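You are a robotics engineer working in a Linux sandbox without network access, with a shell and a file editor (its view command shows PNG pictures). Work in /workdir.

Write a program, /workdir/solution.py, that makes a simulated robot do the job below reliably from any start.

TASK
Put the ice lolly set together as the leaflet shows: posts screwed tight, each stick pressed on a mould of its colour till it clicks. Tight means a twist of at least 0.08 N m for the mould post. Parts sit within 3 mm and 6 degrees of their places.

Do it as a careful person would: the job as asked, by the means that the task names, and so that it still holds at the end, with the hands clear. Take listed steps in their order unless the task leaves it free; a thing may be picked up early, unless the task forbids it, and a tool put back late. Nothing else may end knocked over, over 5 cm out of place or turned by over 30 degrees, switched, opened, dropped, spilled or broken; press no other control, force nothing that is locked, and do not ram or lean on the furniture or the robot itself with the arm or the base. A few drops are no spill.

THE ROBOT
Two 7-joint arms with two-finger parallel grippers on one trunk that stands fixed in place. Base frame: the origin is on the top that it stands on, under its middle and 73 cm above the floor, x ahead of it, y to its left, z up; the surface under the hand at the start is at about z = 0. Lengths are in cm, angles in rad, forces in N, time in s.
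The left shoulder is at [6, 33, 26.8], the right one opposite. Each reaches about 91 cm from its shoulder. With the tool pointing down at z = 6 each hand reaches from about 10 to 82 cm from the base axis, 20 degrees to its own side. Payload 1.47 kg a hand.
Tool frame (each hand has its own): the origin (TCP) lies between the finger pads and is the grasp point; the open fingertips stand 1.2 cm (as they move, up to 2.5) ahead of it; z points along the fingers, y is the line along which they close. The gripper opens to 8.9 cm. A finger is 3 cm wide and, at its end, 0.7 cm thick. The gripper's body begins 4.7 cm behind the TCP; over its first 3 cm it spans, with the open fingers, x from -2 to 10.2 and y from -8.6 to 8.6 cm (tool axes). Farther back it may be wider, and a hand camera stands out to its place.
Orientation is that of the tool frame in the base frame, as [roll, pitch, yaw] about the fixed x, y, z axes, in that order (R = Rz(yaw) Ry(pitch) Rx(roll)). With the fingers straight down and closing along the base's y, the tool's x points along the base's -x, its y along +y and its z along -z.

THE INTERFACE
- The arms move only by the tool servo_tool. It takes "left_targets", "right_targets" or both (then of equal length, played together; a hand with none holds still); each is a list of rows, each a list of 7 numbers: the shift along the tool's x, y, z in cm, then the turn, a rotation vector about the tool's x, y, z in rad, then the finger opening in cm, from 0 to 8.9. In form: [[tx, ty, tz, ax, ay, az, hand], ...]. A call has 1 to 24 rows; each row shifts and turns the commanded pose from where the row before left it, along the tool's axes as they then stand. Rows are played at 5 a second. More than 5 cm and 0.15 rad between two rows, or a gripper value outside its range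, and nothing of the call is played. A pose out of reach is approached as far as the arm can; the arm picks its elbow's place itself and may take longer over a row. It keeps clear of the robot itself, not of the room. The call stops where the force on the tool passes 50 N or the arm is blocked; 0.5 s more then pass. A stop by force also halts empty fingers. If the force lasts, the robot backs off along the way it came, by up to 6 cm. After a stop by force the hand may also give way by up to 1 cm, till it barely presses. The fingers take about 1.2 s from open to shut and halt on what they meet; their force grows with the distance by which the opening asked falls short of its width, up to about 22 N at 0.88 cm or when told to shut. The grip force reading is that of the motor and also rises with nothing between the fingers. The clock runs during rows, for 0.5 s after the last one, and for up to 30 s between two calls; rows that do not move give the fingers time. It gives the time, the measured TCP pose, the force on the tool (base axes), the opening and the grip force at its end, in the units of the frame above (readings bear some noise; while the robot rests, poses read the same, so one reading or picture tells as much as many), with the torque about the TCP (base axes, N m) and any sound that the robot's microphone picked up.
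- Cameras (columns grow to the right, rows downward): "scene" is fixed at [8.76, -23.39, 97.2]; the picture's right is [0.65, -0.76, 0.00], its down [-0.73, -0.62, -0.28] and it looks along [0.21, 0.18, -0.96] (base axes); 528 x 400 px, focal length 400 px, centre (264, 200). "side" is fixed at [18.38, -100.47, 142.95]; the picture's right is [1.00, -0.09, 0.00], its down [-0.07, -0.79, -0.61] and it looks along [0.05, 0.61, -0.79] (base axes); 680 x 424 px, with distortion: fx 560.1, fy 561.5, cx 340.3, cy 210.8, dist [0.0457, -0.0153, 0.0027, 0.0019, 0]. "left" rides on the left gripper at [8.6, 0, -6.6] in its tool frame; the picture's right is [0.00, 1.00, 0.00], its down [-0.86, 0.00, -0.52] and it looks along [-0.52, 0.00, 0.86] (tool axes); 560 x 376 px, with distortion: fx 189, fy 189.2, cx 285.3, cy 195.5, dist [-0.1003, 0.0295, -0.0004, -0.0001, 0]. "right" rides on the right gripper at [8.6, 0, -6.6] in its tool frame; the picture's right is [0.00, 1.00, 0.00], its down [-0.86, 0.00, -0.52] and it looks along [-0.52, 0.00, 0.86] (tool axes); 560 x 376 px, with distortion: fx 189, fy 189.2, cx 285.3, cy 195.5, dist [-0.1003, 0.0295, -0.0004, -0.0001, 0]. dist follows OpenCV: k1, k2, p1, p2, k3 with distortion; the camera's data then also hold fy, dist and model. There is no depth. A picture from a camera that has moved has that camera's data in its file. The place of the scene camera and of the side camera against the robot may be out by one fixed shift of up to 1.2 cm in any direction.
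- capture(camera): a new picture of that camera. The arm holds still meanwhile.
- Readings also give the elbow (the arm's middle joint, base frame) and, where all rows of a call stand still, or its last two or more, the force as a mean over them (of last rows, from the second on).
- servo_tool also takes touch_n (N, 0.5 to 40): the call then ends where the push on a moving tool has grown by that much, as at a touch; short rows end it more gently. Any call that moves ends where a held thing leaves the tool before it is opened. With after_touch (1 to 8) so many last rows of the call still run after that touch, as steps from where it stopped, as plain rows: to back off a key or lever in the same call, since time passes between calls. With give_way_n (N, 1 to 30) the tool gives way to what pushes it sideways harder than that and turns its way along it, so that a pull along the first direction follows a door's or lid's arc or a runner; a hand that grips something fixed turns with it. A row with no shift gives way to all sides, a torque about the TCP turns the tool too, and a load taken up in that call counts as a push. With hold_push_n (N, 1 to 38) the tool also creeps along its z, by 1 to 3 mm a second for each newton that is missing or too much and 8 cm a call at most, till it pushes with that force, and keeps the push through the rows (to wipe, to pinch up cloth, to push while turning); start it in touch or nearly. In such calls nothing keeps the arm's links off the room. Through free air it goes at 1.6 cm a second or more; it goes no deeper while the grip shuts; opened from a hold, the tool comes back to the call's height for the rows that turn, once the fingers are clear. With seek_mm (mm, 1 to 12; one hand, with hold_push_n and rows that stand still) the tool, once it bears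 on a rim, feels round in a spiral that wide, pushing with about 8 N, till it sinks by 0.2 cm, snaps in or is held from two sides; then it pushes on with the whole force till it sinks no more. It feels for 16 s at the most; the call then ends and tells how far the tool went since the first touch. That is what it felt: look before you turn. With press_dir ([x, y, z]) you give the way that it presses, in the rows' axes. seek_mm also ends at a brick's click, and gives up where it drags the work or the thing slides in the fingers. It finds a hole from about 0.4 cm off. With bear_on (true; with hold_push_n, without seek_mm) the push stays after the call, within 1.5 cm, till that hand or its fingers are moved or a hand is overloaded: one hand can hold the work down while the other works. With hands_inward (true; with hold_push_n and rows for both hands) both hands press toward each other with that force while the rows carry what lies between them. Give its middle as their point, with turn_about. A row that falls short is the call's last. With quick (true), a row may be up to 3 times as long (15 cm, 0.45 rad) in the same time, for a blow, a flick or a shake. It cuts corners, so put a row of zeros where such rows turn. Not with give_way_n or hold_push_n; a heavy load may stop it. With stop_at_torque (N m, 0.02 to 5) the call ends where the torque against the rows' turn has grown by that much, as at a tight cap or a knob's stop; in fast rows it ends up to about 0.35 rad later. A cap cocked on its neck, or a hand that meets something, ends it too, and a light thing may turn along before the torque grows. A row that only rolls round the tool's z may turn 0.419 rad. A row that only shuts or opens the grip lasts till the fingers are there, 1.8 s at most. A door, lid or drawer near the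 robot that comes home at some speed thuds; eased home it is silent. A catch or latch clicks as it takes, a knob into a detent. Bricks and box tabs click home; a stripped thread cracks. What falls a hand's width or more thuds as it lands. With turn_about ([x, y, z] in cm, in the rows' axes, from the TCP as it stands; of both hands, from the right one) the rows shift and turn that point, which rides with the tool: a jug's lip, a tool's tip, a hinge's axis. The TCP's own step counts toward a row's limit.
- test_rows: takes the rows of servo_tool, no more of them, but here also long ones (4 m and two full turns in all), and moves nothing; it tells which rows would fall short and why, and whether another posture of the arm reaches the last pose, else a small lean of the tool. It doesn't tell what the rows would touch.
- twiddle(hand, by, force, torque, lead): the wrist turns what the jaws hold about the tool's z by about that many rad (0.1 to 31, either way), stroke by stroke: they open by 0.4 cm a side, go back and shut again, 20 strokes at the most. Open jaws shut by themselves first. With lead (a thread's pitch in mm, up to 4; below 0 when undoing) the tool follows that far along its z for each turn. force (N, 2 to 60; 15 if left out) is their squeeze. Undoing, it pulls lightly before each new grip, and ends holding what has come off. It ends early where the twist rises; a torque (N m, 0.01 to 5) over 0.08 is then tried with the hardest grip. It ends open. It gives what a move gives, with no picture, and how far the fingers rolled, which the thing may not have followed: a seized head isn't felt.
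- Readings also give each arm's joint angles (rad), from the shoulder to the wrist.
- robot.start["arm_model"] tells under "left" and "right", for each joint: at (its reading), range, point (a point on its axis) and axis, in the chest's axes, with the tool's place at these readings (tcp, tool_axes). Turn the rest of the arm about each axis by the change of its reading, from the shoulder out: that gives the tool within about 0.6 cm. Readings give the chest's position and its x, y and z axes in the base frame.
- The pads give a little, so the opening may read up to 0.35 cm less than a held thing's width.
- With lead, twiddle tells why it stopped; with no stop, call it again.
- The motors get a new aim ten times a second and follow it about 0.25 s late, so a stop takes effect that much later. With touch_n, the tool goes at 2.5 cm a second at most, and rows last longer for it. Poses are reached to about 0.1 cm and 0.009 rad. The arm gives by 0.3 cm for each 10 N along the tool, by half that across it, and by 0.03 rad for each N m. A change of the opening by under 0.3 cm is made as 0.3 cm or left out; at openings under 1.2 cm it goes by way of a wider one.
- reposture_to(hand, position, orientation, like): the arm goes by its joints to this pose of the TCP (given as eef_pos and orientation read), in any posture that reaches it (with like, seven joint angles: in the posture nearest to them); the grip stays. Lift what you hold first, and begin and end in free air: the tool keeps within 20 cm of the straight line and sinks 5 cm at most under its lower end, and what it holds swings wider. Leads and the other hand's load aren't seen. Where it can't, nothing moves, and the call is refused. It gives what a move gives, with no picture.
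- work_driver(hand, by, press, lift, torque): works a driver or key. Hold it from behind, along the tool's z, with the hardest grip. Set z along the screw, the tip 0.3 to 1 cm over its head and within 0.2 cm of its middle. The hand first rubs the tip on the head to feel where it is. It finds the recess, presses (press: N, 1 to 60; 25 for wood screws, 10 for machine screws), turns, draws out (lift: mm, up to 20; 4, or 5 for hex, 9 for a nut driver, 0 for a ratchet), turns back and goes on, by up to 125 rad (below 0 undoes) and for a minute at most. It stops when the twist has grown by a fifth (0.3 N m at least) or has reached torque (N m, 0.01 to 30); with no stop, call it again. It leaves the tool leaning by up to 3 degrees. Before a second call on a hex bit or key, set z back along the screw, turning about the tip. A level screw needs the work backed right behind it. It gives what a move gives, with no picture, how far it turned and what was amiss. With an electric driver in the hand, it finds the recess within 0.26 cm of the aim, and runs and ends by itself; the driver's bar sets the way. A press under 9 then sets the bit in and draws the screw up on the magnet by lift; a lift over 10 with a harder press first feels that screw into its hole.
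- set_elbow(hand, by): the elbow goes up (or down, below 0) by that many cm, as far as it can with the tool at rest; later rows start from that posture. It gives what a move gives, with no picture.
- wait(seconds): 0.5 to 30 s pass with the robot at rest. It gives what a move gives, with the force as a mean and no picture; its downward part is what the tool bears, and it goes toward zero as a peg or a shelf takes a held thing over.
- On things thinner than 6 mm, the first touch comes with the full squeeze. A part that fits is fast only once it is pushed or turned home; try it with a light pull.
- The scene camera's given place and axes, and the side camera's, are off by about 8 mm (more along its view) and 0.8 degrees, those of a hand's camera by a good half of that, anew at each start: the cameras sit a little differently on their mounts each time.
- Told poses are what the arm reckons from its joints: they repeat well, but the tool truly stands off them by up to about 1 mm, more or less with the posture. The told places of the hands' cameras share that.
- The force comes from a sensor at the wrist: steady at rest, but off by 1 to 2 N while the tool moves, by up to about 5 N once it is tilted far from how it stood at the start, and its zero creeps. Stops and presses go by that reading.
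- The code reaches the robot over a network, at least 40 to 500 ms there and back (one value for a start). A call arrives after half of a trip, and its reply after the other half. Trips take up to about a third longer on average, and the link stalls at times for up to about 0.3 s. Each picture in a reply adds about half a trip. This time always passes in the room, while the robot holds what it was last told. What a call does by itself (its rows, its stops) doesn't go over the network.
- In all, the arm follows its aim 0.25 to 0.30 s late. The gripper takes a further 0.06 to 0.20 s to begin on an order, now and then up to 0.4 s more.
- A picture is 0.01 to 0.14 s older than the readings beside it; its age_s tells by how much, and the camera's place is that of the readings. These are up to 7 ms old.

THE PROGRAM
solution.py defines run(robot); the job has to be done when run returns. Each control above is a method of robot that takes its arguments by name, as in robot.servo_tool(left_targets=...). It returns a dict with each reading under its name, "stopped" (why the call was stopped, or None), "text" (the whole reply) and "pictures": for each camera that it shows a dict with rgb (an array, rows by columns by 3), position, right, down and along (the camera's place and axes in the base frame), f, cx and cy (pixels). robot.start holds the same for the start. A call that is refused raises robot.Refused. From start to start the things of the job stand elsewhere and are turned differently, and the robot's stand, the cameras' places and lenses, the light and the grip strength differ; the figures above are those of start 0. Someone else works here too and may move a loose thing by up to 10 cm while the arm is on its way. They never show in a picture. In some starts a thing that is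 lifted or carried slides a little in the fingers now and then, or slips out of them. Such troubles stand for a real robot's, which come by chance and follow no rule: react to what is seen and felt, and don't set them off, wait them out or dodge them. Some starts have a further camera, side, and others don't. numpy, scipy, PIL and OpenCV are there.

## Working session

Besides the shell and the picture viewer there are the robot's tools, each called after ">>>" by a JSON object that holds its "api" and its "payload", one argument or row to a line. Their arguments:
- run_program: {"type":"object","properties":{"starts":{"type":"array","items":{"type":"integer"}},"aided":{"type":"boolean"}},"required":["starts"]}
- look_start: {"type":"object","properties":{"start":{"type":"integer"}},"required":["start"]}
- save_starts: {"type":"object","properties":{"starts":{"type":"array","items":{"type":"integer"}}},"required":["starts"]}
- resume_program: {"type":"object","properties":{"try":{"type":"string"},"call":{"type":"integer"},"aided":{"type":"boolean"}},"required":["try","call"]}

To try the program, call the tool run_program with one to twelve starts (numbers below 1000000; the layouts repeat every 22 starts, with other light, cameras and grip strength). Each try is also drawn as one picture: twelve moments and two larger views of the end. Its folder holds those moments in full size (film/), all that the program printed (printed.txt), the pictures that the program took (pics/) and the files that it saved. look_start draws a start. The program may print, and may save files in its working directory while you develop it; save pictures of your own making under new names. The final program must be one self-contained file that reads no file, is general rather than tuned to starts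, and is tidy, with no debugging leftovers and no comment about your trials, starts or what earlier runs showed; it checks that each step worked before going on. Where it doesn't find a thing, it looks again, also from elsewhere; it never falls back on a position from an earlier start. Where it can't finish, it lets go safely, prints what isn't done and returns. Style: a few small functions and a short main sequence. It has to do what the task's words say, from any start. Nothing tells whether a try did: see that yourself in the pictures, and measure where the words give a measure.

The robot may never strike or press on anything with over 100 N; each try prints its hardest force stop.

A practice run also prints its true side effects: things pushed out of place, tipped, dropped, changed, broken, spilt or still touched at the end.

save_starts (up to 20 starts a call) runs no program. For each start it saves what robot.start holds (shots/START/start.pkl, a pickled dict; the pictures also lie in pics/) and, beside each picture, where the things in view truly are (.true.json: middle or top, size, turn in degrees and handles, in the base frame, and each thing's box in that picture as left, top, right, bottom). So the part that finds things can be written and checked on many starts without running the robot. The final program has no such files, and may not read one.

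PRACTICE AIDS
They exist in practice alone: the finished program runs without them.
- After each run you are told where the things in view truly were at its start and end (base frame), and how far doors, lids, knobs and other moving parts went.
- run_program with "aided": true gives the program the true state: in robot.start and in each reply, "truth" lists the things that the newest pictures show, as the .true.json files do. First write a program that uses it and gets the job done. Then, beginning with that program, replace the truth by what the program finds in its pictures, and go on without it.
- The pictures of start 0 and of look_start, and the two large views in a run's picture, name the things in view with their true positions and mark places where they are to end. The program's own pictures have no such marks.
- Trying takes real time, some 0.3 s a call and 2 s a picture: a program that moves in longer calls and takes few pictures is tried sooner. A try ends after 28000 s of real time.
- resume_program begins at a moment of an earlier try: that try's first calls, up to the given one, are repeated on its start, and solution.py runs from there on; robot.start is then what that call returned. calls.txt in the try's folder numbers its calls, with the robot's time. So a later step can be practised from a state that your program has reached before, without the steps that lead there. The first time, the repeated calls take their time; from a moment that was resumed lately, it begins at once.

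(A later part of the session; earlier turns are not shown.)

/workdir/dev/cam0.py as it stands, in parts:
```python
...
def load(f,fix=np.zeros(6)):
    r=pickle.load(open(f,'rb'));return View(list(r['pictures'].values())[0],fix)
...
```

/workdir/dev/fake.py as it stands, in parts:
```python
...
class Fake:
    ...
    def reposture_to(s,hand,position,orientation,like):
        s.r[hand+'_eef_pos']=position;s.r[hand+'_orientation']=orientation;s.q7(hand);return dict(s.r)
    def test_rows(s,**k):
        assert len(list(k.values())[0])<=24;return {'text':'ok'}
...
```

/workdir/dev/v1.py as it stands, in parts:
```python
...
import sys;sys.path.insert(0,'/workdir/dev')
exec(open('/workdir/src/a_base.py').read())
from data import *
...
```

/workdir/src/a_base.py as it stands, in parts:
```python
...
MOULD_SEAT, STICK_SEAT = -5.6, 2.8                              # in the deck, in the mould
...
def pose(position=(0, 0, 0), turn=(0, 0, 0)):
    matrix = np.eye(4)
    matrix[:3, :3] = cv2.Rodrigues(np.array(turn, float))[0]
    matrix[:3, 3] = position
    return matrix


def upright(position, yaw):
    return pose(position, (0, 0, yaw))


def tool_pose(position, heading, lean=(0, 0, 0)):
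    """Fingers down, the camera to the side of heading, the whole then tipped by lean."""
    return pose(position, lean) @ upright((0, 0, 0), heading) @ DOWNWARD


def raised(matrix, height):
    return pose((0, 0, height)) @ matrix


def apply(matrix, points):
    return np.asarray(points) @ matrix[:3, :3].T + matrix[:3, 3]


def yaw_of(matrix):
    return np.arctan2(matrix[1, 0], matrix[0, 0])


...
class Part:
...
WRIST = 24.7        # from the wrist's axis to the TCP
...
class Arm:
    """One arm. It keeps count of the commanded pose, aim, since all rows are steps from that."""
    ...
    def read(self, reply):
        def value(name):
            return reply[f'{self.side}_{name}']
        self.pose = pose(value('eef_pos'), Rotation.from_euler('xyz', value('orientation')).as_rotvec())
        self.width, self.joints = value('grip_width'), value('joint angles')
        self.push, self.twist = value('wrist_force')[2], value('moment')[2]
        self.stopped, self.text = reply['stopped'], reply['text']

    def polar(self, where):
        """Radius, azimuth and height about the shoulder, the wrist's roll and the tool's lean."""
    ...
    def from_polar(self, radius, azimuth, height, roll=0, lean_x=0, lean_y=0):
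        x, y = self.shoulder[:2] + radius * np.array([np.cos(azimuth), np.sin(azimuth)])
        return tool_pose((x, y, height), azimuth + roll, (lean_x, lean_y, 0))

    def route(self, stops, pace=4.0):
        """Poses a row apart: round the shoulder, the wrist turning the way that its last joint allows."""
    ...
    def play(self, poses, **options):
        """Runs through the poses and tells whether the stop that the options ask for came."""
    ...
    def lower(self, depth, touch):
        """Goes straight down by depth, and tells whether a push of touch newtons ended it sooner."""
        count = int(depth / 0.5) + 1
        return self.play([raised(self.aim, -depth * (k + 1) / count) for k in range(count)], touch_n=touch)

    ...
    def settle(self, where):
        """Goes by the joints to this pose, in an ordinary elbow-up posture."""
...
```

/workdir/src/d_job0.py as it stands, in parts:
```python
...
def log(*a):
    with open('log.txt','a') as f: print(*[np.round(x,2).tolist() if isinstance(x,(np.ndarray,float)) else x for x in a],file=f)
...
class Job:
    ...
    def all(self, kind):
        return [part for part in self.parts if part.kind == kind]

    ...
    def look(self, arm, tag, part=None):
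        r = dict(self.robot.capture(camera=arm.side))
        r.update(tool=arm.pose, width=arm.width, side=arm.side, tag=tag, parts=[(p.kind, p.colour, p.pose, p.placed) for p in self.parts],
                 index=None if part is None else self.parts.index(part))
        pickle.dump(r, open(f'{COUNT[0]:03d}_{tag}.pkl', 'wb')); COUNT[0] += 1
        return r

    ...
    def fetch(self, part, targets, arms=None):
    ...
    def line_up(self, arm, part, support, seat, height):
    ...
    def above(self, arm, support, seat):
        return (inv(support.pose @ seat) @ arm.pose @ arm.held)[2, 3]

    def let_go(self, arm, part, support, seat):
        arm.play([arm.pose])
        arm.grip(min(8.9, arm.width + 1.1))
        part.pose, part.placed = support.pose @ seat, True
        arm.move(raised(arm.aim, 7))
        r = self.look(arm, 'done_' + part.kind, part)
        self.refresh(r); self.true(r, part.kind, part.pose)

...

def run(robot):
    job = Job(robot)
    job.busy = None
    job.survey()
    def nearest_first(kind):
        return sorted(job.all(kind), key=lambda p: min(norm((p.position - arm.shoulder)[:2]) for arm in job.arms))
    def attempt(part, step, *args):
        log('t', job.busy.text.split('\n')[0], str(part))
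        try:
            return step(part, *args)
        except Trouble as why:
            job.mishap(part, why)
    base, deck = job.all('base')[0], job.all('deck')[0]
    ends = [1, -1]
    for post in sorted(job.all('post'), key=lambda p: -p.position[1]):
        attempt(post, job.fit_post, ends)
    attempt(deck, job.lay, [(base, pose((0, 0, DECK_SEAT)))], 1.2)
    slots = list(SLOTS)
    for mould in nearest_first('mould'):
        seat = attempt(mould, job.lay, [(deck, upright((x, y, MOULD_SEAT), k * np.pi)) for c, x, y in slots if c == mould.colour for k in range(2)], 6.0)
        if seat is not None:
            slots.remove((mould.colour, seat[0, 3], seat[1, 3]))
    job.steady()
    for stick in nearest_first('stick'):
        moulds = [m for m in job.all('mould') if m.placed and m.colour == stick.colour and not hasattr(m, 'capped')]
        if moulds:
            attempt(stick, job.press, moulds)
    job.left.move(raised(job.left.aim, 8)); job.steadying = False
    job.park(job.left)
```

>>> {"api": "run_program", "payload": {
  "starts": [2],
  "aided": true
}}

```text
start 2: the program ran to its end; ended at 27 s after 33 calls; force stops 0; side effects: none; picture: runs/022_start2/film.png
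truly, at the start (base frame, cm): mould base middle [22.7, -0.8, 1.0], turned -87.0 degrees; mould deck middle [39.0, -1.4, 2.2], turned -102.0 degrees; lolly mould middle [24.0, 23.2, 4.8], turned -97.0 degrees; lolly mould middle [31.0, 31.4, 4.8], turned -97.0 degrees; lolly mould middle [25.0, 32.2, 4.8], turned -97.0 degrees; lolly mould middle [35.9, 21.8, 4.8], turned -97.0 degrees; lolly mould middle [37.0, 30.7, 4.8], turned -97.0 degrees; lolly mould middle [29.9, 22.5, 4.8], turned -97.0 degrees; mould post middle [42.2, 15.1, 3.7], turned 124.0 degrees; mould post middle [47.3, -19.0, 3.7], turned 70.0 degrees; lolly stick middle [34.5, -22.0, 5.9], turned -103.0 degrees; lolly stick middle [26.6, -29.3, 5.9], turned -103.0 degrees; lolly stick middle [32.4, -30.7, 5.9], turned -103.0 degrees; lolly stick middle [22.9, -19.2, 5.9], turned -103.0 degrees; lolly stick middle [20.8, -27.9, 5.9], turned -103.0 degrees; lolly stick middle [28.7, -20.6, 5.9], turned -103.0 degrees
truly, at the end (base frame, cm): mould base middle [22.7, -0.8, 1.0], turned -87.0 degrees; mould deck middle [39.0, -1.4, 2.2], turned -102.0 degrees; lolly mould middle [24.0, 23.2, 4.8], turned -97.0 degrees; lolly mould middle [31.0, 31.4, 4.8], turned -97.0 degrees; lolly mould middle [25.0, 32.2, 4.8], turned -97.0 degrees; lolly mould middle [35.9, 21.8, 4.8], turned -97.0 degrees; lolly mould middle [37.0, 30.7, 4.8], turned -97.0 degrees; lolly mould middle [29.9, 22.5, 4.8], turned -97.0 degrees; mould post middle [42.2, 15.1, 3.7], turned 124.0 degrees; mould post middle [47.3, -19.0, 3.7], turned 70.0 degrees; lolly stick middle [34.5, -22.0, 5.9], turned -103.0 degrees; lolly stick middle [26.6, -29.3, 5.9], turned -103.0 degrees; lolly stick middle [32.4, -30.7, 5.9],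 turned -103.0 degrees; lolly stick middle [22.9, -19.2, 5.9], turned -103.0 degrees; lolly stick middle [20.8, -27.9, 5.9], turned -103.0 degrees; lolly stick middle [28.7, -20.6, 5.9], turned -103.0 degrees
(22.1, -0.4, 91) ok
(21, 1, 100) row 11: joint 2, 4 at its end (1 is at the shoulder); short by 2.0 cm and 0.035 rad; P)
(21, 1, 110) row 10: joint 2, 4 at its end (1 is at the shoulder); short by 3.3 cm and 0.07 rad; no clear posture reaches t
(23.2, -33.7, 120) row 16: joint 1 at its end (1 is at the shoulder); short by 3.6 cm and 0.105 rad; P)
(23.2, -35, 130) row 15:  other arm; short by 6.4 cm and 0.244 rad; no clear posture reaches the last pose from here)
(22.1, -0.4, 91) 0.9 [ 0.3 -1.   0.   2.8  0.9  1.3  1.4] ok
(22.1, -0.4, 91) 0.7 [ 0.3 -1.   0.1  2.7  0.8  1.4  1.5] ok
(22.1, -0.4, 91) 0.5 [ 0.  -1.   0.4  2.6  0.8  1.5  1.5] ok
(21, 1, 100) 0.9 [ 0.1 -1.3  0.1  3.   1.   1.5  1.6] row 3: joint 2, 4 at its end (1 is at the shoulder); short by 4.1 cm and 0.0 rad; another posture of the arm reaches the last pose)
(21, 1, 100) 0.7 [ 0.4 -1.2  0.1  2.9  0.8  1.3  1.8] row 4: joint 2, 4 at its end (1 is at the shoulder); short by 2.0 cm and 0.0 rad; another posture of the arm reaches the last pose)
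(21, 1, 100) 0.5 [ 0.2 -1.2  0.3  2.7  0.8  1.5  1.8] ok
(21, 1, 110) 0.9 [ 1.8 -1.2 -0.4  2.7  2.6 -0.8  0.2] row 4: the arm would meet the robot's body; short by 1.9 cm and 0.0 rad; no clear posture reaches the last pose from here; it does with the tool turne
(21, 1, 110) 0.7 [ 0.4 -1.5  0.2  2.9  0.8  1.3  2. ] row 2: the arm would meet the robot's body; short by 1.3 cm and 0.0 rad; another posture of the arm reaches the last pose)
(21, 1, 110) 0.5 [ 0.2 -1.3  0.4  2.8  0.8  1.5  2. ] row 4: joint 4, 7 at its end (1 is at the shoulder); short by 3.1 cm and 0.0 rad; another posture of the arm reaches the last pose)
(23.2, -33.7, 120) 0.9 refused it found no way there; nothing moved
(23.2, -33.7, 120) 0.7 refused it found no way there; nothing moved
(23.2, -33.7, 120) 0.5 refused it found no way there; nothing moved
(23.2, -35, 130) 0.9 refused it found no way there; nothing moved
(23.2, -35, 130) 0.7 refused it found no way there; nothing moved
(23.2, -35, 130) 0.5 refused it found no way there; nothing moved
```

```bash
cd /workdir && ls runs/020_start0 | tr '\n' ' ' | cut -c1-1500; echo; grep -n "^t \|steady\|pressed" runs/020_start0/log.txt | cut -c1-150; awk '$0~/t=? ?(39[0-9]|40[0-9]|41[0-9]|42[0-9])\./' runs/020_start0/calls.txt | cut -c1-140 | head -40; head -3 runs/020_start0/calls.txt | cut -c1-200
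```

```text
000_survey.pkl 001_survey.pkl 002_survey.pkl 003_survey.pkl 004_calib.pkl 005_calib.pkl 006_calib.pkl 007_calib.pkl 008_calib.pkl 009_calib.pkl 010_calib.pkl 011_calib.pkl 012_pre_post.pkl 013_over_post.pkl 014_done_post.pkl 015_pre_post.pkl 016_over_post.pkl 017_done_post.pkl 018_pre_deck.pkl 019_lifted_deck.pkl 020_over_deck.pkl 021_done_deck.pkl 022_pre_mould.pkl 023_over_mould.pkl 024_done_mould.pkl 025_pre_mould.pkl 026_over_mould.pkl 027_done_mould.pkl 028_pre_mould.pkl 029_over_mould.pkl 030_done_mould.pkl 031_pre_mould.pkl 032_over_mould.pkl 033_done_mould.pkl 034_pre_mould.pkl 035_over_mould.pkl 036_done_mould.pkl 037_pre_mould.pkl 038_over_mould.pkl 039_done_mould.pkl 040_steady.pkl 041_pre_stick.pkl 042_over_stick.pkl 043_done_stick.pkl 044_pre_stick.pkl 045_over_stick.pkl 046_done_stick.pkl 047_pre_stick.pkl 048_over_stick.pkl 049_done_stick.pkl 050_pre_stick.pkl 051_over_stick.pkl 052_done_stick.pkl 053_pre_stick.pkl 054_over_stick.pkl 055_done_stick.pkl 056_pre_stick.pkl 057_over_stick.pkl 058_done_stick.pkl calls.txt film film.png log.txt pics printed.txt solution.py 

2:t t: 73.7 post
17:t t: 155.6 post
32:t t: 247.7 deck
37:t t: 269.0 yellow mould
42:t t: 291.9 orange mould
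47:t t: 313.2 orange mould
52:t t: 342.7 purple mould
57:t t: 368.5 purple mould
62:t t: 392.5 yellow mould
67:steady True [33.44, -0.76, 9.32, 2.26, -0.9, 0.06] [0.716, -0.086, 0.187, 2.297, 0.033, 0.93, -0.752]
69:t t: 427.7 purple stick
75:   pressed 10.0 -0.02 ['heard: snap'] [0.539, -0.098, 0.204, 2.41, 0.169, 0.956, 0.703]
76:t t: 453.0 yellow stick
81:   pressed 7.1 -0.02 ['heard: snap'] [2.496, -0.717, -1.48, 2.314, -0.845, 1.096, 0.014]
82:t t: 478.6 orange stick
87:   pressed 8.0 0.04 ['heard: snap'] [1.328, 0.119, -0.368, 2.206, 0.037, 0.826, 2.581]
88:t t: 506.2 purple stick
93:   pressed 6.3 -0.02 ['heard: snap'] [1.967, -0.536, -1.031, 2.604, -0.595, 0.932, -0.112]
95:t t: 532.9 yellow stick
100:   pressed 7.9 -0.02 ['heard: snap'] [2.005, -0.222, -0.998, 2.471, -0.262, 0.81, -0.304]
101:t t: 557.9 orange stick
106:   pressed 9.3 -0.04 ['heard: snap'] [2.11, -0.267, -1.129, 2.59, -0.176, 0.372, -0.391]
1 1.7 s servo_tool
2 3.5 s servo_tool
3 6.9 s servo_tool
```

```bash
cd /workdir && awk '$2>388 && $2<430' runs/020_start0/calls.txt | tr '\n' ';'; echo; for r in 010 011 012 013 014 015 016; do echo == $r; cut -c1-160 runs/${r}_*/printed.txt | grep -i -E "snap|tilt|press|stick" | head -12; done
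```

```text
222 388.6 s servo_tool;223 389.7 s servo_tool;224 391.1 s servo_tool;225 392.5 s servo_tool;226 392.8 s capture;227 393.3 s test_rows;228 393.6 s test_rows;229 396.2 s servo_tool;230 396.5 s capture;231 397.9 s servo_tool;232 400.5 s servo_tool;233 401.9 s servo_tool;234 405.4 s servo_tool;235 405.7 s capture;236 407.1 s servo_tool;237 411.0 s servo_tool;238 412.0 s servo_tool;239 413.5 s servo_tool;240 414.9 s servo_tool;241 415.2 s capture;242 415.6 s test_rows;243 421.2 s servo_tool;244 423.2 s servo_tool;245 424.7 s servo_tool;246 426.5 s servo_tool;247 427.7 s servo_tool;248 428.0 s capture;249 428.4 s test_rows;250 428.7 s test_rows;
== 010
== 011
== 012
== 013
([27.9, 17.9, 14.1], -93.0, 0) {'name': 'lolly mould', 'centre': [27.8, 17.8, 4.8], 'size': [4.8, 2.7, 8.4], 'yaw': -93.0, 'tilt': 0, 'foot_top_z': [0.6, 9.0]}
12 [27.78 17.91 12.33] [ 0.3 -0.3  6.2] ([27.9, 18.0, 8.5], -93.0, 0) ([27.9, 17.9, 4.8], -93.0, 0) ['t: 35.5', 'heard: snap'] None
== 014
== 015
== 016
```

```bash
cd /workdir && python - <<'E'
import pickle,numpy as np
r=pickle.load(open('runs/020_start0/040_steady.pkl','rb'))
P=[(k,c,np.round(T,4).tolist(),pl) for k,c,T,pl in r['parts']]
job=open('src/d_job0.py').read();job=job[:job.index('def run(robot)')]
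open('solution.py','w').write(open('src/a_base.py').read()+open('src/c_plan.py').read()+job+f'''
P={P!r}
def run(robot):
    job=Job(robot);job.busy=None
    for k,c,T,pl in P:
        p=Part(k,np.array(T),c);p.pose[:3,:3]=Rotation.from_matrix(p.pose[:3,:3]).as_matrix();p.placed=pl;job.parts.append(p)
    for p in job.all('stick'): job.furniture.append((upright(p.position*[1,1,0]+[0,0,2.9],yaw_of(p.pose)),(3.4,2.4,2.9),0))
    deck=job.all('deck')[0]
    def state(arm,tag):
        r=job.look(arm,tag)
        log(tag,[(t['name'][-5:],np.round(apply(inv(deck.pose),t['centre']),2).tolist(),t['tilt']) for t in r['truth'] if t['name'] in('lolly stick','mould deck') and norm(np.array(t['centre'])-deck.position)<9])
    for stick in job.all('stick'):
        moulds=[m for m in job.all('mould') if m.colour==stick.colour and not hasattr(m,'capped')]
        arm,mould,seat=job.fetch(stick,[(m,upright((0,0,STICK_SEAT),k*np.pi)) for m in moulds for k in range(2)])
        job.line_up(arm,stick,mould,seat,6.4)
        f=arm.lower(6.6,1.5);log('touch',f,job.above(arm,mould,seat),arm.push)
        state(arm,'touch')
        job.let_go(arm,stick,mould,seat);mould.capped=True
        state(arm,'loose')
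    print('loose done')
''')
E
```

```text
(no output)
```

>>> {"api": "resume_program", "payload": {
  "try": "runs/020_start0",
  "call": 240,
  "aided": true
}}

```text
start 0: the program ran to its end; ended at 563 s after 106 calls; force stops 0; side effects: none; picture: runs/023_start0/film.png
truly, at the start (base frame, cm): mould base middle [27.8, -0.9, 1.0], turned -95.0 degrees; mould deck middle [42.8, -1.5, 2.2], turned -88.0 degrees; lolly mould middle [23.6, 18.7, 4.8], turned -85.0 degrees; lolly mould middle [28.8, 28.2, 4.8], turned -85.0 degrees; lolly mould middle [22.8, 27.7, 4.8], turned -85.0 degrees; lolly mould middle [35.5, 19.7, 4.8], turned -85.0 degrees; lolly mould middle [34.8, 28.7, 4.8], turned -85.0 degrees; lolly mould middle [29.6, 19.2, 4.8], turned -85.0 degrees; mould post middle [41.3, 19.8, 3.7], turned 81.0 degrees; mould post middle [36.2, -17.5, 3.7], turned 120.0 degrees; lolly stick middle [30.4, -24.1, 5.9], turned -86.0 degrees; lolly stick middle [25.1, -33.6, 5.9], turned -86.0 degrees; lolly stick middle [31.0, -33.1, 5.9], turned -86.0 degrees; lolly stick middle [18.4, -25.0, 5.9], turned -86.0 degrees; lolly stick middle [19.1, -34.0, 5.9], turned -86.0 degrees; lolly stick middle [24.4, -24.6, 5.9], turned -86.0 degrees
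truly, at the end (base frame, cm): mould base middle [29.5, 0.1, 1.0], turned -94.0 degrees; mould deck middle [29.5, 0.1, 7.2], turned -94.0 degrees; lolly mould middle [27.4, 6.0, 5.6], turned -91.0 degrees; lolly mould middle [32.5, 5.5, 5.6], turned -97.0 degrees; lolly mould middle [26.9, 0.3, 5.6], turned -88.0 degrees; lolly mould middle [32.1, -0.1, 5.6], turned -100.0 degrees; lolly mould middle [26.5, -5.4, 5.6], turned -93.0 degrees; lolly mould middle [31.8, -5.7, 5.6], turned -94.0 degrees; mould post middle [30.2, 9.9, 4.5], turned 85.0 degrees; mould post middle [28.8, -9.8, 4.5], turned 146.0 degrees; lolly stick middle [28.2, 7.5, 12.1], turned -91.0 degrees; lolly stick middle [31.7, 4.3, 10.3], turned -70.0 degrees; lolly stick middle [50.5, -0.5, 2.3], turned 30.0 degrees; lolly stick middle [27.6, -1.1, 10.3], turned -128.0 degrees; lolly stick middle [31.8, -5.5, 11.6], turned -94.0 degrees; lolly stick middle [26.6, -5.7, 10.0], turned -92.0 degrees
loose done
```

```bash
cd /workdir; grep -v "^plan\|gripped\|in hand" runs/023_start0/log.txt | cut -c1-330
```

```text
touch True 3.24 0.4
touch [(' deck', [-0.1, -0.01, 0.2], 2), ('stick', [5.63, 2.6, 5.5], 0)]
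   DIFF done_stick stick by [0.9, 1.53, 2.8] yaw 3.0 tilt 19
loose [(' deck', [-0.1, -0.01, 0.2], 0), ('stick', [7.19, 1.81, 5.1], 19)]
   DIFF over_stick stick by [0.01, 0.06, -0.52] yaw -0.04 tilt 0
touch True 2.39 0.5
touch [(' deck', [-0.1, -0.01, 0.3], 8), ('stick', [5.6, -2.62, 4.7], 0)]
   DIFF done_stick stick by [-0.58, -2.01, 2.2] yaw 0.0 tilt 26
loose [(' deck', [-0.1, -0.01, 0.2], 0), ('stick', [7.19, 1.81, 5.1], 19), ('stick', [3.56, -2.16, 4.5], 26)]
touch True 5.47 -0.3
touch [(' deck', [0.0, -0.0, 0.2], 0), ('stick', [7.19, 1.81, 5.1], 20), ('stick', [4.24, -1.81, 3.3], 28), ('stick', [-0.02, -2.61, 7.8], 0)]
   DIFF done_stick stick by [-0.09, -0.02, 3.4] yaw 0.0 tilt 1
loose [(' deck', [0.0, -0.0, 0.2], 0), ('stick', [7.19, 1.81, 5.1], 19), ('stick', [4.24, -1.81, 3.3], 28), ('stick', [-0.03, -2.51, 5.7], 1)]
touch True 2.97 0.1
touch [(' deck', [0.0, -0.0, 0.2], 0), ('stick', [7.19, 1.81, 5.1], 19), ('stick', [4.24, -1.81, 3.3], 28), ('stick', [-0.03, -2.51, 5.7], 1), ('stick', [0.02, 2.61, 5.3], 0)]
   DIFF done_stick stick by [-0.21, -2.08, 1.7] yaw 10.0 tilt 42
loose [(' deck', [0.0, -0.0, 0.2], 0), ('stick', [7.19, 1.81, 5.1], 19), ('stick', [4.24, -1.81, 3.3], 28), ('stick', [-0.02, -2.61, 5.7], 1), ('stick', [-2.09, 2.66, 4.0], 42)]
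   TEST 23 left hand would fall short: row 22, 23 (row 22: the arm would meet the robot's body; short by 0.4 cm and 0.0 rad; no clear posture reaches the last pose from here; it does with the tool turned by [-0.192, 0.175, -0.035] rad about the base axes)
   rejected left 0.76 0.8 [68.1, -1.38, 9.85, -0.12, -0.17, -0.01] [43.57, -1.08, 13.25, -0.56, -0.17, 0.01]
   TEST 23 left hand would fall short: row 22, 23 (row 22: the arm would meet the robot's body; short by 0.4 cm and 0.0 rad; no clear posture reaches the last pose from here; it does with the tool turned by [-0.192, 0.157, -0.07] rad about the base axes)
   rejected left 1.04 0.8 [67.94, -1.38, 9.99, -0.12, -0.35, -0.02] [43.43, -1.08, 13.39, -0.56, -0.35, 0.02]
touch True 2.34 -0.1
touch [(' deck', [0.0, -0.0, 0.2], 0), ('stick', [7.19, 1.81, 5.1], 19), ('stick', [4.34, -1.8, 3.3], 28), ('stick', [-1.34, 1.91, 3.3], 28), ('stick', [-5.63, -2.6, 4.6], 0)]
   DIFF done_stick stick by [-0.0, 0.07, 2.3] yaw 0.0 tilt 0
loose [(' deck', [0.0, -0.0, 0.2], 0), ('stick', [7.19, 1.81, 5.1], 19), ('stick', [4.34, -1.8, 3.3], 28), ('stick', [-1.34, 1.91, 3.3], 28), ('stick', [-5.53, -2.59, 4.6], 0)]
touch True 4.86 -0.5
touch [(' deck', [0.3, 0.02, 0.2], 0), ('stick', [4.64, -1.88, 3.3], 28), ('stick', [-1.03, 1.83, 3.3], 30), ('stick', [-5.13, -2.56, 4.6], 1)]
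   DIFF done_stick base by [0.0, 0.3, 0.05] yaw 0.0 tilt 0
   DIFF done_stick stick by [0.08, -0.39, 0.7] yaw 2.0 tilt 5
loose [(' deck', [0.0, -0.0, 0.2], 0), ('stick', [4.34, -1.9, 3.3], 28), ('stick', [-1.33, 1.81, 3.3], 30), ('stick', [-5.43, -2.69, 4.6], 0), ('stick', [-5.99, 2.49, 3.0], 5)]
```

View /workdir/runs/023_start0/film.png

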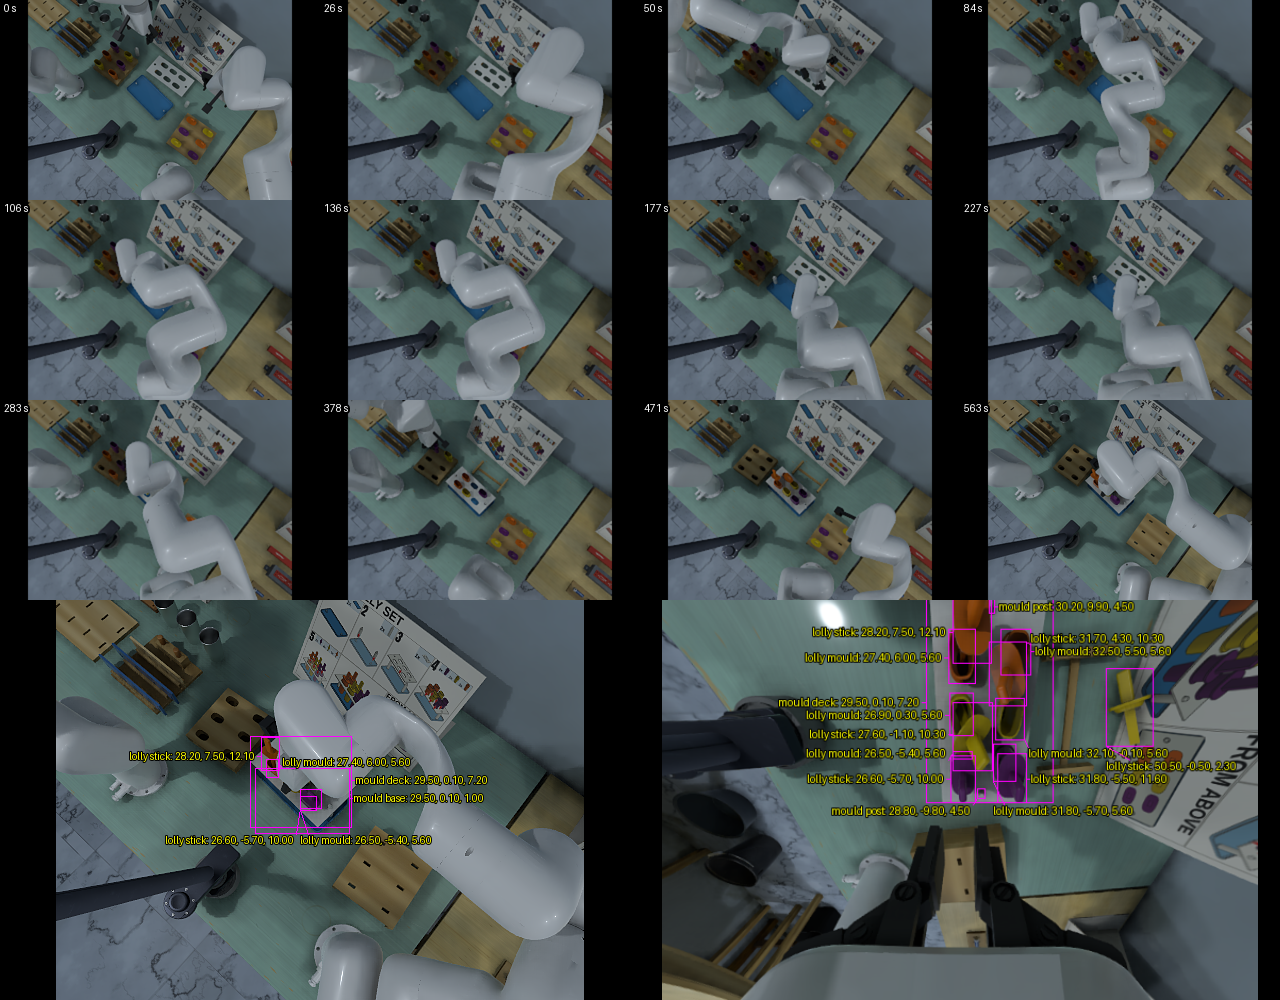

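```bash
cd /workdir && cut -c1-170 runs/013_*/printed.txt | head -40; for r in 011 012 014 015 016; do echo == $r; cut -c1-170 runs/${r}_*/printed.txt | head -30; done
```

```text
   >> right [34.99, -24.94, 27.97] [-3.14, 0.0, 1.573] w 8.88 ff 0.0 f [0.3, 0.3, 0.3] m [-0.05, 0.03, 0.0] | t: 7.0
   q [0.565, -0.632, -0.23, 2.436, -0.138, 1.328, -1.161] [-4.51, -41.1, 53.5]
   >> right [30.31, -18.57, 9.78] [3.138, -0.002, 1.902] w 0.81 ff 28.1 f [0.2, -0.1, 0.1] m [0.01, 0.03, 0.0] | t: 12.1
[0.913, 0.288, 0.288, 1.653, -0.086, 1.218, -0.3]
([27.9, 17.9, 14.1], -93.0, 0) {'name': 'lolly mould', 'centre': [27.8, 17.8, 4.8], 'size': [4.8, 2.7, 8.4], 'yaw': -93.0, 'tilt': 0, 'foot_top_z': [0.6, 9.0]}
17 [27.75 17.8  16.91] [0.2 0.  0.4] ([27.8, 17.8, 13.0], -93.0, 0) ([27.8, 17.8, 4.8], -93.0, 0) ['t: 20.5'] None
16 [27.76 17.8  15.9 ] [ 0.3 -0.4 -0.2] ([27.8, 17.9, 12.0], -93.0, 0) ([27.8, 17.8, 4.8], -93.0, 0) ['t: 22.1'] None
15.5 [27.79 17.86 15.63] [0.3 0.3 2.1] ([27.8, 17.9, 11.7], -93.0, 0) ([27.8, 17.8, 4.8], -93.0, 0) ['t: 23.3'] None
15 [27.76 17.8  14.99] [0.3 0.  1.9] ([27.8, 17.9, 11.1], -93.0, 0) ([27.8, 17.9, 4.8], -93.0, 0) ['t: 24.5'] None
right move [27.74 17.76 14.5 ] -> [27.74 17.87 14.8 ] ang err [ 0.002 -0.002  0.001] w 0.81 f [-0.2  0.3  5.6] t 25.8 None
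14.5 [27.74 17.87 14.8 ] [-0.2  0.3  5.6] ([27.8, 17.9, 10.9], -93.0, 0) ([27.8, 17.9, 4.8], -93.0, 1) ['t: 25.8'] None
right move [27.74 17.76 14.  ] -> [27.79 17.9  14.29] ang err [-0.002 -0.     0.   ] w 0.81 f [0.  0.4 5.4] t 27.0 None
14 [27.79 17.9  14.29] [0.  0.4 5.4] ([27.9, 17.9, 10.4], -93.0, 0) ([27.9, 17.9, 4.8], -93.0, 1) ['t: 27.0'] None
right move [27.74 17.76 13.5 ] -> [27.82 17.93 13.79] ang err [0. 0. 0.] w 0.81 f [0.1 0.  4.9] t 28.2 None
13.5 [27.82 17.93 13.79] [0.1 0.  4.9] ([27.9, 18.0, 9.9], -93.0, 0) ([27.9, 17.9, 4.8], -93.0, 0) ['t: 28.2'] None
right move [27.74 17.76 13.2 ] -> [27.77 17.94 13.47] ang err [-0.    -0.    -0.002] w 0.81 f [0.5 0.5 5.4] t 29.4 None
13.2 [27.77 17.94 13.47] [0.5 0.5 5.4] ([27.8, 18.0, 9.6], -93.0, 0) ([27.8, 17.9, 4.8], -93.0, 0) ['t: 29.4'] None
right move [27.74 17.76 13.  ] -> [27.83 17.95 13.28] ang err [0. 0. 0.] w 0.81 f [0.2 0.1 4.8] t 30.4 None
13 [27.83 17.95 13.28] [0.2 0.1 4.8] ([27.9, 18.0, 9.4], -93.0, 0) ([27.9, 17.9, 4.8], -93.0, 1) ['t: 30.4'] None
right move [27.74 17.76 12.8 ] -> [27.78 17.99 13.12] ang err [ 0.    -0.002  0.   ] w 0.81 f [0.4 0.  5.1] t 31.4 None
12.8 [27.78 17.99 13.12] [0.4 0.  5.1] ([27.9, 18.0, 9.3], -93.0, 0) ([27.9, 17.9, 4.8], -93.0, 1) ['t: 31.4'] None
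right move [27.74 17.76 12.6 ] -> [27.8  17.91 12.96] ang err [ 0.002 -0.    -0.   ] w 0.81 f [0.7 0.8 5.3] t 32.5 None
12.6 [27.8  17.91 12.96] [0.7 0.8 5.3] ([27.8, 18.0, 9.1], -93.0, 0) ([27.8, 17.9, 4.8], -93.0, 0) ['t: 32.5'] None
right move [27.74 17.76 12.4 ] -> [27.77 17.92 12.69] ang err [0. 0. 0.] w 0.81 f [0.2 0.4 5.5] t 33.5 None
12.4 [27.77 17.92 12.69] [0.2 0.4 5.5] ([27.8, 18.0, 8.8], -93.0, 0) ([27.8, 17.9, 4.8], -93.0, 0) ['t: 33.5'] None
right move [27.74 17.76 12.2 ] -> [27.81 17.94 12.49] ang err [-0.002  0.002 -0.   ] w 0.81 f [ 0.4 -0.1  4.7] t 34.5 None
12.2 [27.81 17.94 12.49] [ 0.4 -0.1  4.7] ([27.9, 18.0, 8.6], -93.0, 0) ([27.9, 17.9, 4.8], -93.0, 0) ['t: 34.5'] None
right move [27.74 17.76 12.  ] -> [27.78 17.91 12.33] ang err [0. 0. 0.] w 0.81 f [ 0.3 -0.3  6.2] t 35.5 None
12 [27.78 17.91 12.33] [ 0.3 -0.3  6.2] ([27.9, 18.0, 8.5], -93.0, 0) ([27.9, 17.9, 4.8], -93.0, 0) ['t: 35.5', 'heard: snap'] None
right move [27.74 17.76 11.8 ] -> [27.78 17.93 12.32] ang err [0.002 0.    0.   ] w 0.81 f [ 0.2 -1.5 10. ] t 36.5 None
11.8 [27.78 17.93 12.32] [ 0.2 -1.5 10. ] ([27.9, 18.0, 8.5], -93.0, 0) ([27.9, 17.9, 4.8], -93.0, 0) ['t: 36.5'] None
right move [27.74 17.76 11.6 ] -> [27.79 17.94 12.31] ang err [ 0.    -0.004 -0.   ] w 0.81 f [-0.5 -1.5 12.8] t 37.5 None
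11.6 [27.79 17.94 12.31] [-0.5 -1.5 12.8] ([27.9, 18.0, 8.5], -93.0, 0) ([27.9, 18.0, 4.8], -93.0, 0) ['t: 37.5'] None
right move [27.74 17.76 11.4 ] -> [27.85 18.04 12.33] ang err [0.    0.002 0.   ] w 0.81 f [-0.9 -2.4 16. ] t 38.5 None
11.4 [27.85 18.04 12.33] [-0.9 -2.4 16. ] ([27.9, 18.1, 8.5], -93.0, 0) ([27.9, 18.0, 4.8], -93.0, 0) ['t: 38.5'] None
right move [27.74 17.76 11.2 ] -> [27.88 18.09 12.32] ang err [-0.    -0.002 -0.   ] w 0.81 f [-1.1 -2.8 18.4] t 39.5 None
11.2 [27.88 18.09 12.32] [-1.1 -2.8 18.4] ([27.9, 18.1, 8.5], -93.0, 0) ([27.9, 18.0, 4.8], -93.0, 0) ['t: 39.5'] None
dict_keys(['stopped', 'text', 't', 'left_eef_pos', 'left_orientation', 'left_wrist_force', 'left_moment', 'left_grip_width', 'left_finger_force', 'left_joint angles', 'le
[0.4 0.5 0.2] ([27.8, 17.8, 12.1], -93.0, 0) ([27.8, 17.7, 8.4], -93.0, 0)
== 011
[30.99 -1.1  19.97] [ 0.5 -0.1  0.4] [ 0.01  0.07 -0.01] ([31.1, -1.1, 15.4], -101.0, 1) ([31.0, -1.1, 5.6], -101.0, 0) ([28.5, -0.6, 7.2], -101.0, 0)
[30.99 -1.09 19.35] [ 0.5 -0.1  0.7] [ 0.01  0.07 -0.01] ([31.0, -1.1, 14.7], -101.0, 1) ([31.0, -1.1, 5.6], -101.0, 0) ([28.5, -0.6, 7.2], -101.0, 0)
[30.99 -1.09 19.02] [0.4 0.1 0.5] [-0.01  0.06 -0.01] ([31.1, -1.1, 14.4], -101.0, 1) ([31.0, -1.1, 5.6], -101.0, 0) ([28.5, -0.6, 7.2], -101.0, 0)
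[30.98 -1.1  18.45] [0.5 0.2 0.4] [-0.03  0.08 -0.01] ([31.0, -1.1, 13.8], -101.0, 1) ([31.0, -1.1, 5.6], -101.0, 0) ([28.5, -0.6, 7.2], -101.0, 0)
[31.01 -1.1  17.99] [0.7 0.1 0.9] [-0.01  0.1  -0.01] ([31.1, -1.1, 13.4], -101.0, 1) ([31.0, -1.1, 5.6], -101.0, 0) ([28.5, -0.6, 7.2], -101.0, 0)
[30.99 -1.04 17.76] [ 0.8 -0.1  0.4] [0.02 0.11 0.  ] ([31.1, -1.1, 13.2], -101.0, 1) ([31.0, -1.1, 5.6], -101.0, 0) ([28.5, -0.6, 7.2], -101.0, 0)
[30.96 -1.05 17.51] [0.8 0.1 0.6] [-0.01  0.11  0.  ] ([31.0, -1.0, 12.9], -101.0, 1) ([31.0, -1.1, 5.6], -101.0, 0) ([28.5, -0.6, 7.2], -101.0, 0)
[30.99 -1.13 17.29] [0.9 0.1 0.7] [ 0.02  0.14 -0.01] ([31.1, -1.1, 12.7], -101.0, 1) ([31.0, -1.2, 5.6], -101.0, 1) ([28.5, -0.6, 7.2], -101.0, 1)
[31.   -1.15 17.02] [ 0.8 -0.1  1.6] [ 0.02  0.07 -0.01] ([31.1, -1.1, 12.4], -101.0, 1) ([30.9, -1.1, 5.4], -101.0, 6) ([28.5, -0.6, 7.3], -101.0, 6)
[31.   -1.12 16.78] [ 0.4 -0.2  2.1] [ 0.04  0.1  -0.01] ([31.1, -1.1, 12.2], -101.0, 1) ([30.7, -1.1, 5.3], -101.0, 12) ([28.5, -0.6, 7.4], -101.0, 12)
[31.01 -1.1  16.52] [ 0.4 -0.3  1.7] [ 0.01  0.14 -0.02] ([31.1, -1.1, 11.9], -101.0, 1) ([30.6, -1.1, 5.2], -101.0, 14) ([28.5, -0.6, 7.4], -101.0, 14)
[31.03 -1.1  16.28] [0.3 0.3 2.3] [-0.02  0.12 -0.01] ([31.1, -1.1, 11.7], -101.0, 1) ([30.6, -1.1, 5.2], -101.0, 15) ([28.5, -0.6, 7.5], -101.0, 15)
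[30.98 -1.12 15.99] [ 0.8 -0.1  2.2] [0.04 0.05 0.  ] ([31.1, -1.1, 11.4], -101.0, 1) ([30.6, -1.1, 5.2], -101.0, 16) ([28.5, -0.6, 7.5], -101.0, 16)
== 012
   >> right [28.43, -0.56, 8.46] [-3.14, 0.002, 1.379] w 2.81 ff 28.4 f [1.2, -1.4, 4.4] m [-0.02, 0.18, -0.03] | t: 174.6
   >> right [28.52, -0.44, 8.45] [-3.141, 0.002, 1.379] w 2.81 ff 28.0 f [-0.5, -3.9, 11.8] m [-0.11, 0.16, -0.01] | t: 175.7
   >> right [28.55, -0.37, 8.47] [3.14, 0.002, 1.378] w 2.81 ff 27.9 f [0.4, -1.4, 11.1] m [-0.2, 0.08, 0.0] | t: 176.5
   >> right [28.59, -0.27, 8.46] [3.14, 0.002, 1.378] w 2.81 ff 27.9 f [-1.8, -6.1, 20.9] m [-0.09, 0.14, -0.02] | t: 177.4
   >> right [28.62, -0.24, 8.46] [-3.142, 0.002, 1.378] w 2.81 ff 28.1 f [-3.1, -6.2, 24.0] m [-0.1, 0.15, -0.03] | t: 178.2
   >> right [28.67, -0.16, 8.44] [3.14, 0.0, 1.378] w 2.81 ff 28.3 f [-3.2, -8.6, 30.5] m [-0.13, 0.21, -0.01] | t: 179.1
   >> right [28.72, -0.09, 8.44] [3.142, -0.002, 1.379] w 2.81 ff 28.1 f [-4.6, -8.4, 33.8] m [-0.14, 0.2, -0.02] | t: 179.9
   >> right [28.74, -0.03, 8.35] [3.14, -0.005, 1.379] w 2.81 ff 28.1 f [-4.5, -8.4, 35.8] m [-0.11, 0.21, -0.05] | t: 180.8
   >> right [28.74, -0.01, 8.24] [3.14, -0.005, 1.38] w 2.81 ff 28.3 f [-4.7, -7.2, 35.8] m [-0.08, 0.15, -0.03] | t: 181.7
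   >> right [28.77, 0.02, 8.16] [3.14, -0.007, 1.381] w 2.81 ff 28.0 f [-4.2, -7.1, 35.8] m [-0.08, 0.18, -0.03] | t: 182.5
   >> right [28.77, 0.07, 7.98] [3.138, -0.009, 1.379] w 2.81 ff 27.8 f [-3.1, -5.7, 36.8] m [-0.01, 0.15, -0.03] | t: 183.3
   >> right [28.79, 0.08, 7.9] [3.138, -0.01, 1.379] w 2.81 ff 28.0 f [-2.7, -5.5, 36.6] m [-0.05, 0.14, -0.04] | t: 184.2
   T [('base', [28.8, 0.0, 0.9], -101.0, 0), ('deck', [28.8, 0.0, 7.2], -101.0, 0)]
   >> right [28.5, -0.41, 7.92] [3.141, -0.01, 1.379] w 2.81 ff 27.8 f [0.8, 0.6, 5.1] m [0.02, 0.03, 0.03] | t: 185.2
   >> right [28.41, -0.59, 7.98] [-3.14, -0.004, 1.379] w 2.81 ff 27.8 f [0.8, 0.1, 0.7] m [0.18, 0.03, -0.03] | t: 186.1
   >> right [28.4, -0.6, 8.16] [-3.14, 0.0, 1.379] w 2.81 ff 27.9 f [0.7, 0.1, 0.1] m [-0.02, 0.1, -0.01] | t: 186.9
   >> right [28.39, -0.61, 8.36] [-3.14, 0.0, 1.379] w 2.81 ff 28.2 f [0.4, 0.3, 0.1] m [-0.04, 0.05, -0.01] | t: 187.8
   T [('base', [28.5, -0.7, 1.0], -101.0, 0), ('deck', [28.4, -0.7, 7.6], -101.0, 1)]
   >> right [28.42, -0.54, 7.97] [-3.14, -0.006, 1.379] w 2.77 ff 28.0 f [-0.1, -0.1, 1.2] m [0.11, -0.06, -0.02] | t: 189.4 / stopped in row 4 (right hand): the force on
   >> right [32.99, -1.49, 9.06] [-3.14, -0.003, 1.379] w 0.0 ff 21.6 f [0.9, 0.1, 1.1] m [-0.07, 0.14, -0.01] | t: 198.1 / stopped in row 16 (right hand): the force on t
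   T [('base', [28.5, -0.6, 1.0], -101.0, 0), ('deck', [28.5, -0.6, 7.4], -101.0, 13)]
== 014
   >> right [34.94, -25.03, 27.99] [-3.14, 0.0, 1.569] w 8.87 ff 0.0 f [0.0, 0.0, 0.1] m [0.0, 0.0, 0.0] | t: 2.2
   q [0.562, -0.635, -0.229, 2.438, -0.138, 1.33, -1.159] [-4.62, -41.11, 53.4]
Traceback (most recent call last):
  File "solution.py", line 65, in run
    repost(L,S+[0,22,9],RL)
    ~~~~~~^^^^^^^^^^^^^^^^^
  File "solution.py", line 53, in repost
    r=A.robot.reposture_to(hand=A.side,position=[float(x) for x in p],orientation=[float(x) for x in Rot.from_matrix(R).as_euler('xyz')],**k)
Refused: it found no way there; nothing moved
== 015
   >> right [34.98, -25.04, 28.0] [3.141, -0.002, 1.571] w 8.87 ff 0.0 f [0.1, 0.0, 0.1] m [0.01, 0.02, -0.01] | t: 2.2
   q [0.562, -0.635, -0.23, 2.438, -0.138, 1.328, -1.162] [-4.62, -41.11, 53.4]
   >> left [28.39, 0.07, 31.96] [0.249, -1.567, 1.735] w 8.87 ff 0.0 f [0.8, -0.2, -0.8] m [-0.11, -0.06, -0.11] | t: 6.0
   q [0.552, -0.892, 0.361, 2.997, 2.604, 0.754, -2.431] [-11.83, 41.69, 49.0]
right move [ 38. -22.  20.] -> [ 38.01 -21.95  19.98] ang err [-0.004  0.003  0.   ] w 8.87 f [0.  0.  0.3] t 8.4 None
right move [ 38. -22.  20.] -> [ 37.99 -21.96  19.96] ang err [-0.002  0.004  0.004] w 8.87 f [-0.2  0.1 -0.1] t 12.3 None
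right move [ 38. -22.  20.] -> [ 38.04 -21.96  19.95] ang err [-0.002  0.003  0.001] w 0.88 f [-0.1  0.   0. ] t 14.5 None
== 016
   >> right [30.01, -42.0, 29.98] [-3.138, -0.002, -1.57] w 4.22 ff 0.0 f [0.8, -0.2, 0.7] m [0.02, 0.12, -0.01] | t: 184.0
   q [-0.386, -0.785, 0.019, 2.482, 0.012, 1.442, 1.197] [-9.71, -26.5, 51.2]
   >> left [28.06, 21.99, 25.96] [3.14, -0.002, -1.573] w 3.96 ff 0.0 f [-0.2, 0.1, 0.1] m [-0.02, -0.02, -0.01] | t: 186.6
   q [0.852, -0.869, -0.288, 2.609, -0.22, 1.386, -0.867] [-5.5, 48.4, 49.61]
   >> left [27.04, 5.29, 10.26] [-3.14, 0.004, -1.759] w 2.26 ff 28.0 f [0.0, 0.3, 1.6] m [-0.02, -0.01, 0.0] | t: 197.6 / stopped in row 8 (left hand): the force on the 
   >> left [24.91, -5.58, 10.26] [-3.138, 0.0, -1.764] w 2.26 ff 27.6 f [0.0, -0.5, 0.7] m [-0.02, -0.01, 0.0] | t: 210.9 / stopped in row 8 (left hand): the force on the
   >> left [25.96, -0.15, 10.17] [-3.14, 0.002, -1.758] w 2.26 ff 27.6 f [0.5, -0.1, 1.1] m [0.03, -0.04, -0.02] | t: 224.7 / stopped in row 8 (left hand): the force on t
left move [16.3 27.5 20. ] -> [16.88 26.08 19.94] ang err [ 0.004 -0.002 -0.011] w 4.14 f [0. 0. 0.] t 229.7 None
left move [16.3 27.5  9.5] -> [16.66 26.54 16.44] ang err [0. 0. 0.] w 4.14 f [ 0.1 -0.1  0.2] t 231.1 None
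   >> left [31.05, -1.04, 16.45] [3.138, 0.002, -1.761] w 0.0 ff 19.9 f [0.0, -0.1, 0.0] m [0.02, 0.0, 0.0] | t: 240.0
   >> left [32.14, 4.36, 10.32] [-3.14, -0.001, -1.766] w 2.26 ff 27.6 f [-0.2, -0.2, 1.2] m [0.03, 0.0, 0.01] | t: 255.6 / stopped in row 8 (left hand): the force on the
   >> left [30.01, -6.56, 10.44] [3.142, 0.002, -1.761] w 2.26 ff 27.8 f [-0.1, 0.0, 1.2] m [0.03, 0.03, 0.0] | t: 270.1 / stopped in row 7 (left hand): the force on the 
[([27.0, 5.3, 5.6], -101.0, 0), ([32.1, 4.4, 5.6], -101.0, 0), ([16.3, 27.5, 4.8], -93.0, 0), ([25.9, -0.1, 5.6], -101.0, 0), ([29.9, -6.5, 5.6], -101.0, 0), ([24.9, -5.6
[[ 1.22649658e-01  9.81627183e-01 -1.46168171e-01]
 [ 6.30977791e-01 -1.90808995e-01 -7.51970049e-01]
 [-7.66044443e-01 -7.41890711e-17 -6.42787610e-01]]
   >> left [31.19, 13.36, 17.32] [3.14, 0.873, 1.377] w 3.37 ff 0.1 f [-0.3, 0.2, 0.3] m [0.06, -0.01, 0.0] | t: 275.3
   q [0.531, -0.454, -0.379, 2.793, 0.885, 1.0, 0.979] [-0.31, 38.91, 55.3]
left move [30.45  9.41 10.8 ] -> [30.48  9.39 10.73] ang err [-0.004 -0.002 -0.001] w 8.84 f [-0.2 -0.4  0.4] t 276.5 None
   >> left [30.5, 9.37, 9.38] [3.14, 0.871, 1.377] w 8.84 ff 0.2 f [-0.2, 0.2, 1.1] m [0.09, 0.0, -0.01] | t: 279.5 / stopped in row 12 (left hand): the force on the tool
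   >> left [30.51, 9.36, 9.38] [3.14, 0.871, 1.377] w 8.88 ff 0.7 f [-0.6, 0.3, 3.5] m [0.13, 0.04, -0.02] | t: 280.4
   >> left [30.51, 9.35, 9.36] [3.138, 0.873, 1.375] w 8.92 ff 1.2 f [-0.9, 1.1, 8.1] m [0.15, 0.07, -0.03] | t: 281.2
[([28.5, -0.7, 7.2], -101.0, 0)]
[1.698, -0.365, -0.595, 2.278, -0.218, 1.18, 2.981]
   16 [25.87 -0.09 16.1 ] [0.7 0.2 1.5] [-0.6, 0.6, 7.8] [30.53, 9.32, 9.36] ['t: 294.6', "right joints allow a turn about the tool's z of: [0.175, -6.283]"]
   14.5 [25.87 -0.06 14.77] [0.5 0.6 5.7] [-0.7, 0.4, 8.0] [30.53, 9.32, 9.36] ['t: 296.0', "right joints allow a turn about the tool's z of: [0.175, -6.283]"]
   13.5 [25.89 -0.05 13.77] [-0.4 -0.2  5.4] [-0.6, 0.5, 7.9] [30.53, 9.32, 9.36] ['t: 297.3', "right joints allow a turn about the tool's z of: [0.175, -6.283]"]
right move [25.9 -0.1 13. ] -> [25.87 -0.06 13.3 ] ang err [ 0.001  0.002 -0.   ] w 0.81 f [0.1 0.  5.5] t 298.3 None
   13.0 [25.87 -0.06 13.3 ] [0.1 0.  5.5] [-0.3, 0.5, 7.7] [30.53, 9.32, 9.36] ['t: 298.3', "right joints allow a turn about the tool's z of: [0.175, -6.283]"]
right move [25.9 -0.1 12.7] -> [ 2.588e+01 -2.000e-02  1.307e+01] ang err [-0.003 -0.004 -0.002] w 0.81 f [ 1.  -1.4  7.4] t 299.2 None
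```

```bash
cd /workdir && cat src/a_base.py > solution.py && cat >> solution.py <<'E'

def run(robot):
    L,R=Arm(robot,'left'),Arm(robot,'right')
    for arm in (L,R):
        arm.play([raised(arm.aim, h) for h in np.linspace(0, 37 - arm.aim[2, 3], 6)[1:]])
    L.settle(L.from_polar(38,0.95,36,0)); R.settle(R.from_polar(38,-0.95,36,0))
    def test(stops):
        poses = L.route(stops)
        rows = L.rows(poses[::-(len(poses) // 24 + 1)][::-1])
        t=robot.test_rows(left_targets=rows)['text']
        if 'fall short' not in t: return 'ok'
        t=t[t.index('(')+1:];return t.split(';')[0].replace('the arm would meet the ','').replace(' at its end (1 is at the shoulder)','').replace('row ','').replace('joint ','J').replace(' ','')+'/%d'%len(rows)
    def H(x,y,a,lean,turn):
        return upright((x,y,7),np.radians(a))@upright((10.15-2*abs(turn),0,.4),turn)@tool_pose((0,0,0),0,(0,lean,0))@pose((-1.5,0,-1.2))
    V=[(l,t) for l in (.9,.7,.55) for t in (0,-.3)]
    for c in ((23.2,-33.7,120),(23.2,-35,130),(24,-33,110),(21,-35,100),(22.7,-21,110),(21,1,100),(22,-.5,91),(23,0,105)):
        hold=H(*c,.9,-.3);p=L.polar(hold)
        for name,st in (('down',L.from_polar(p[0],p[1],30,1.6)),('lean',raised(H(*c,.7,-.3),12))):
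            try:
                L.settle(L.from_polar(38,-.3,36,0))
                if name=='down': L.settle(st)
                else:
                    w=st[:3,3]-WRIST*st[:3,2]-L.shoulder
                    L.read(robot.reposture_to(hand='left',position=st[:3,3].tolist(),like=[-float(np.arctan2(w[1],w[0])),0,0,2.3,1.6,.7,.6],orientation=Rotation.from_matrix(st[:3,:3]).as_euler('xyz').tolist()));L.aim=L.pose
            except robot.Refused as e:
                print(c,name,'refused',str(e)[:60]);continue
            print(c,name,np.round(L.joints,1),*[test([raised(H(*c,*v),8),H(*c,*v)]) for v in V])
E
```

```text
(no output)
```

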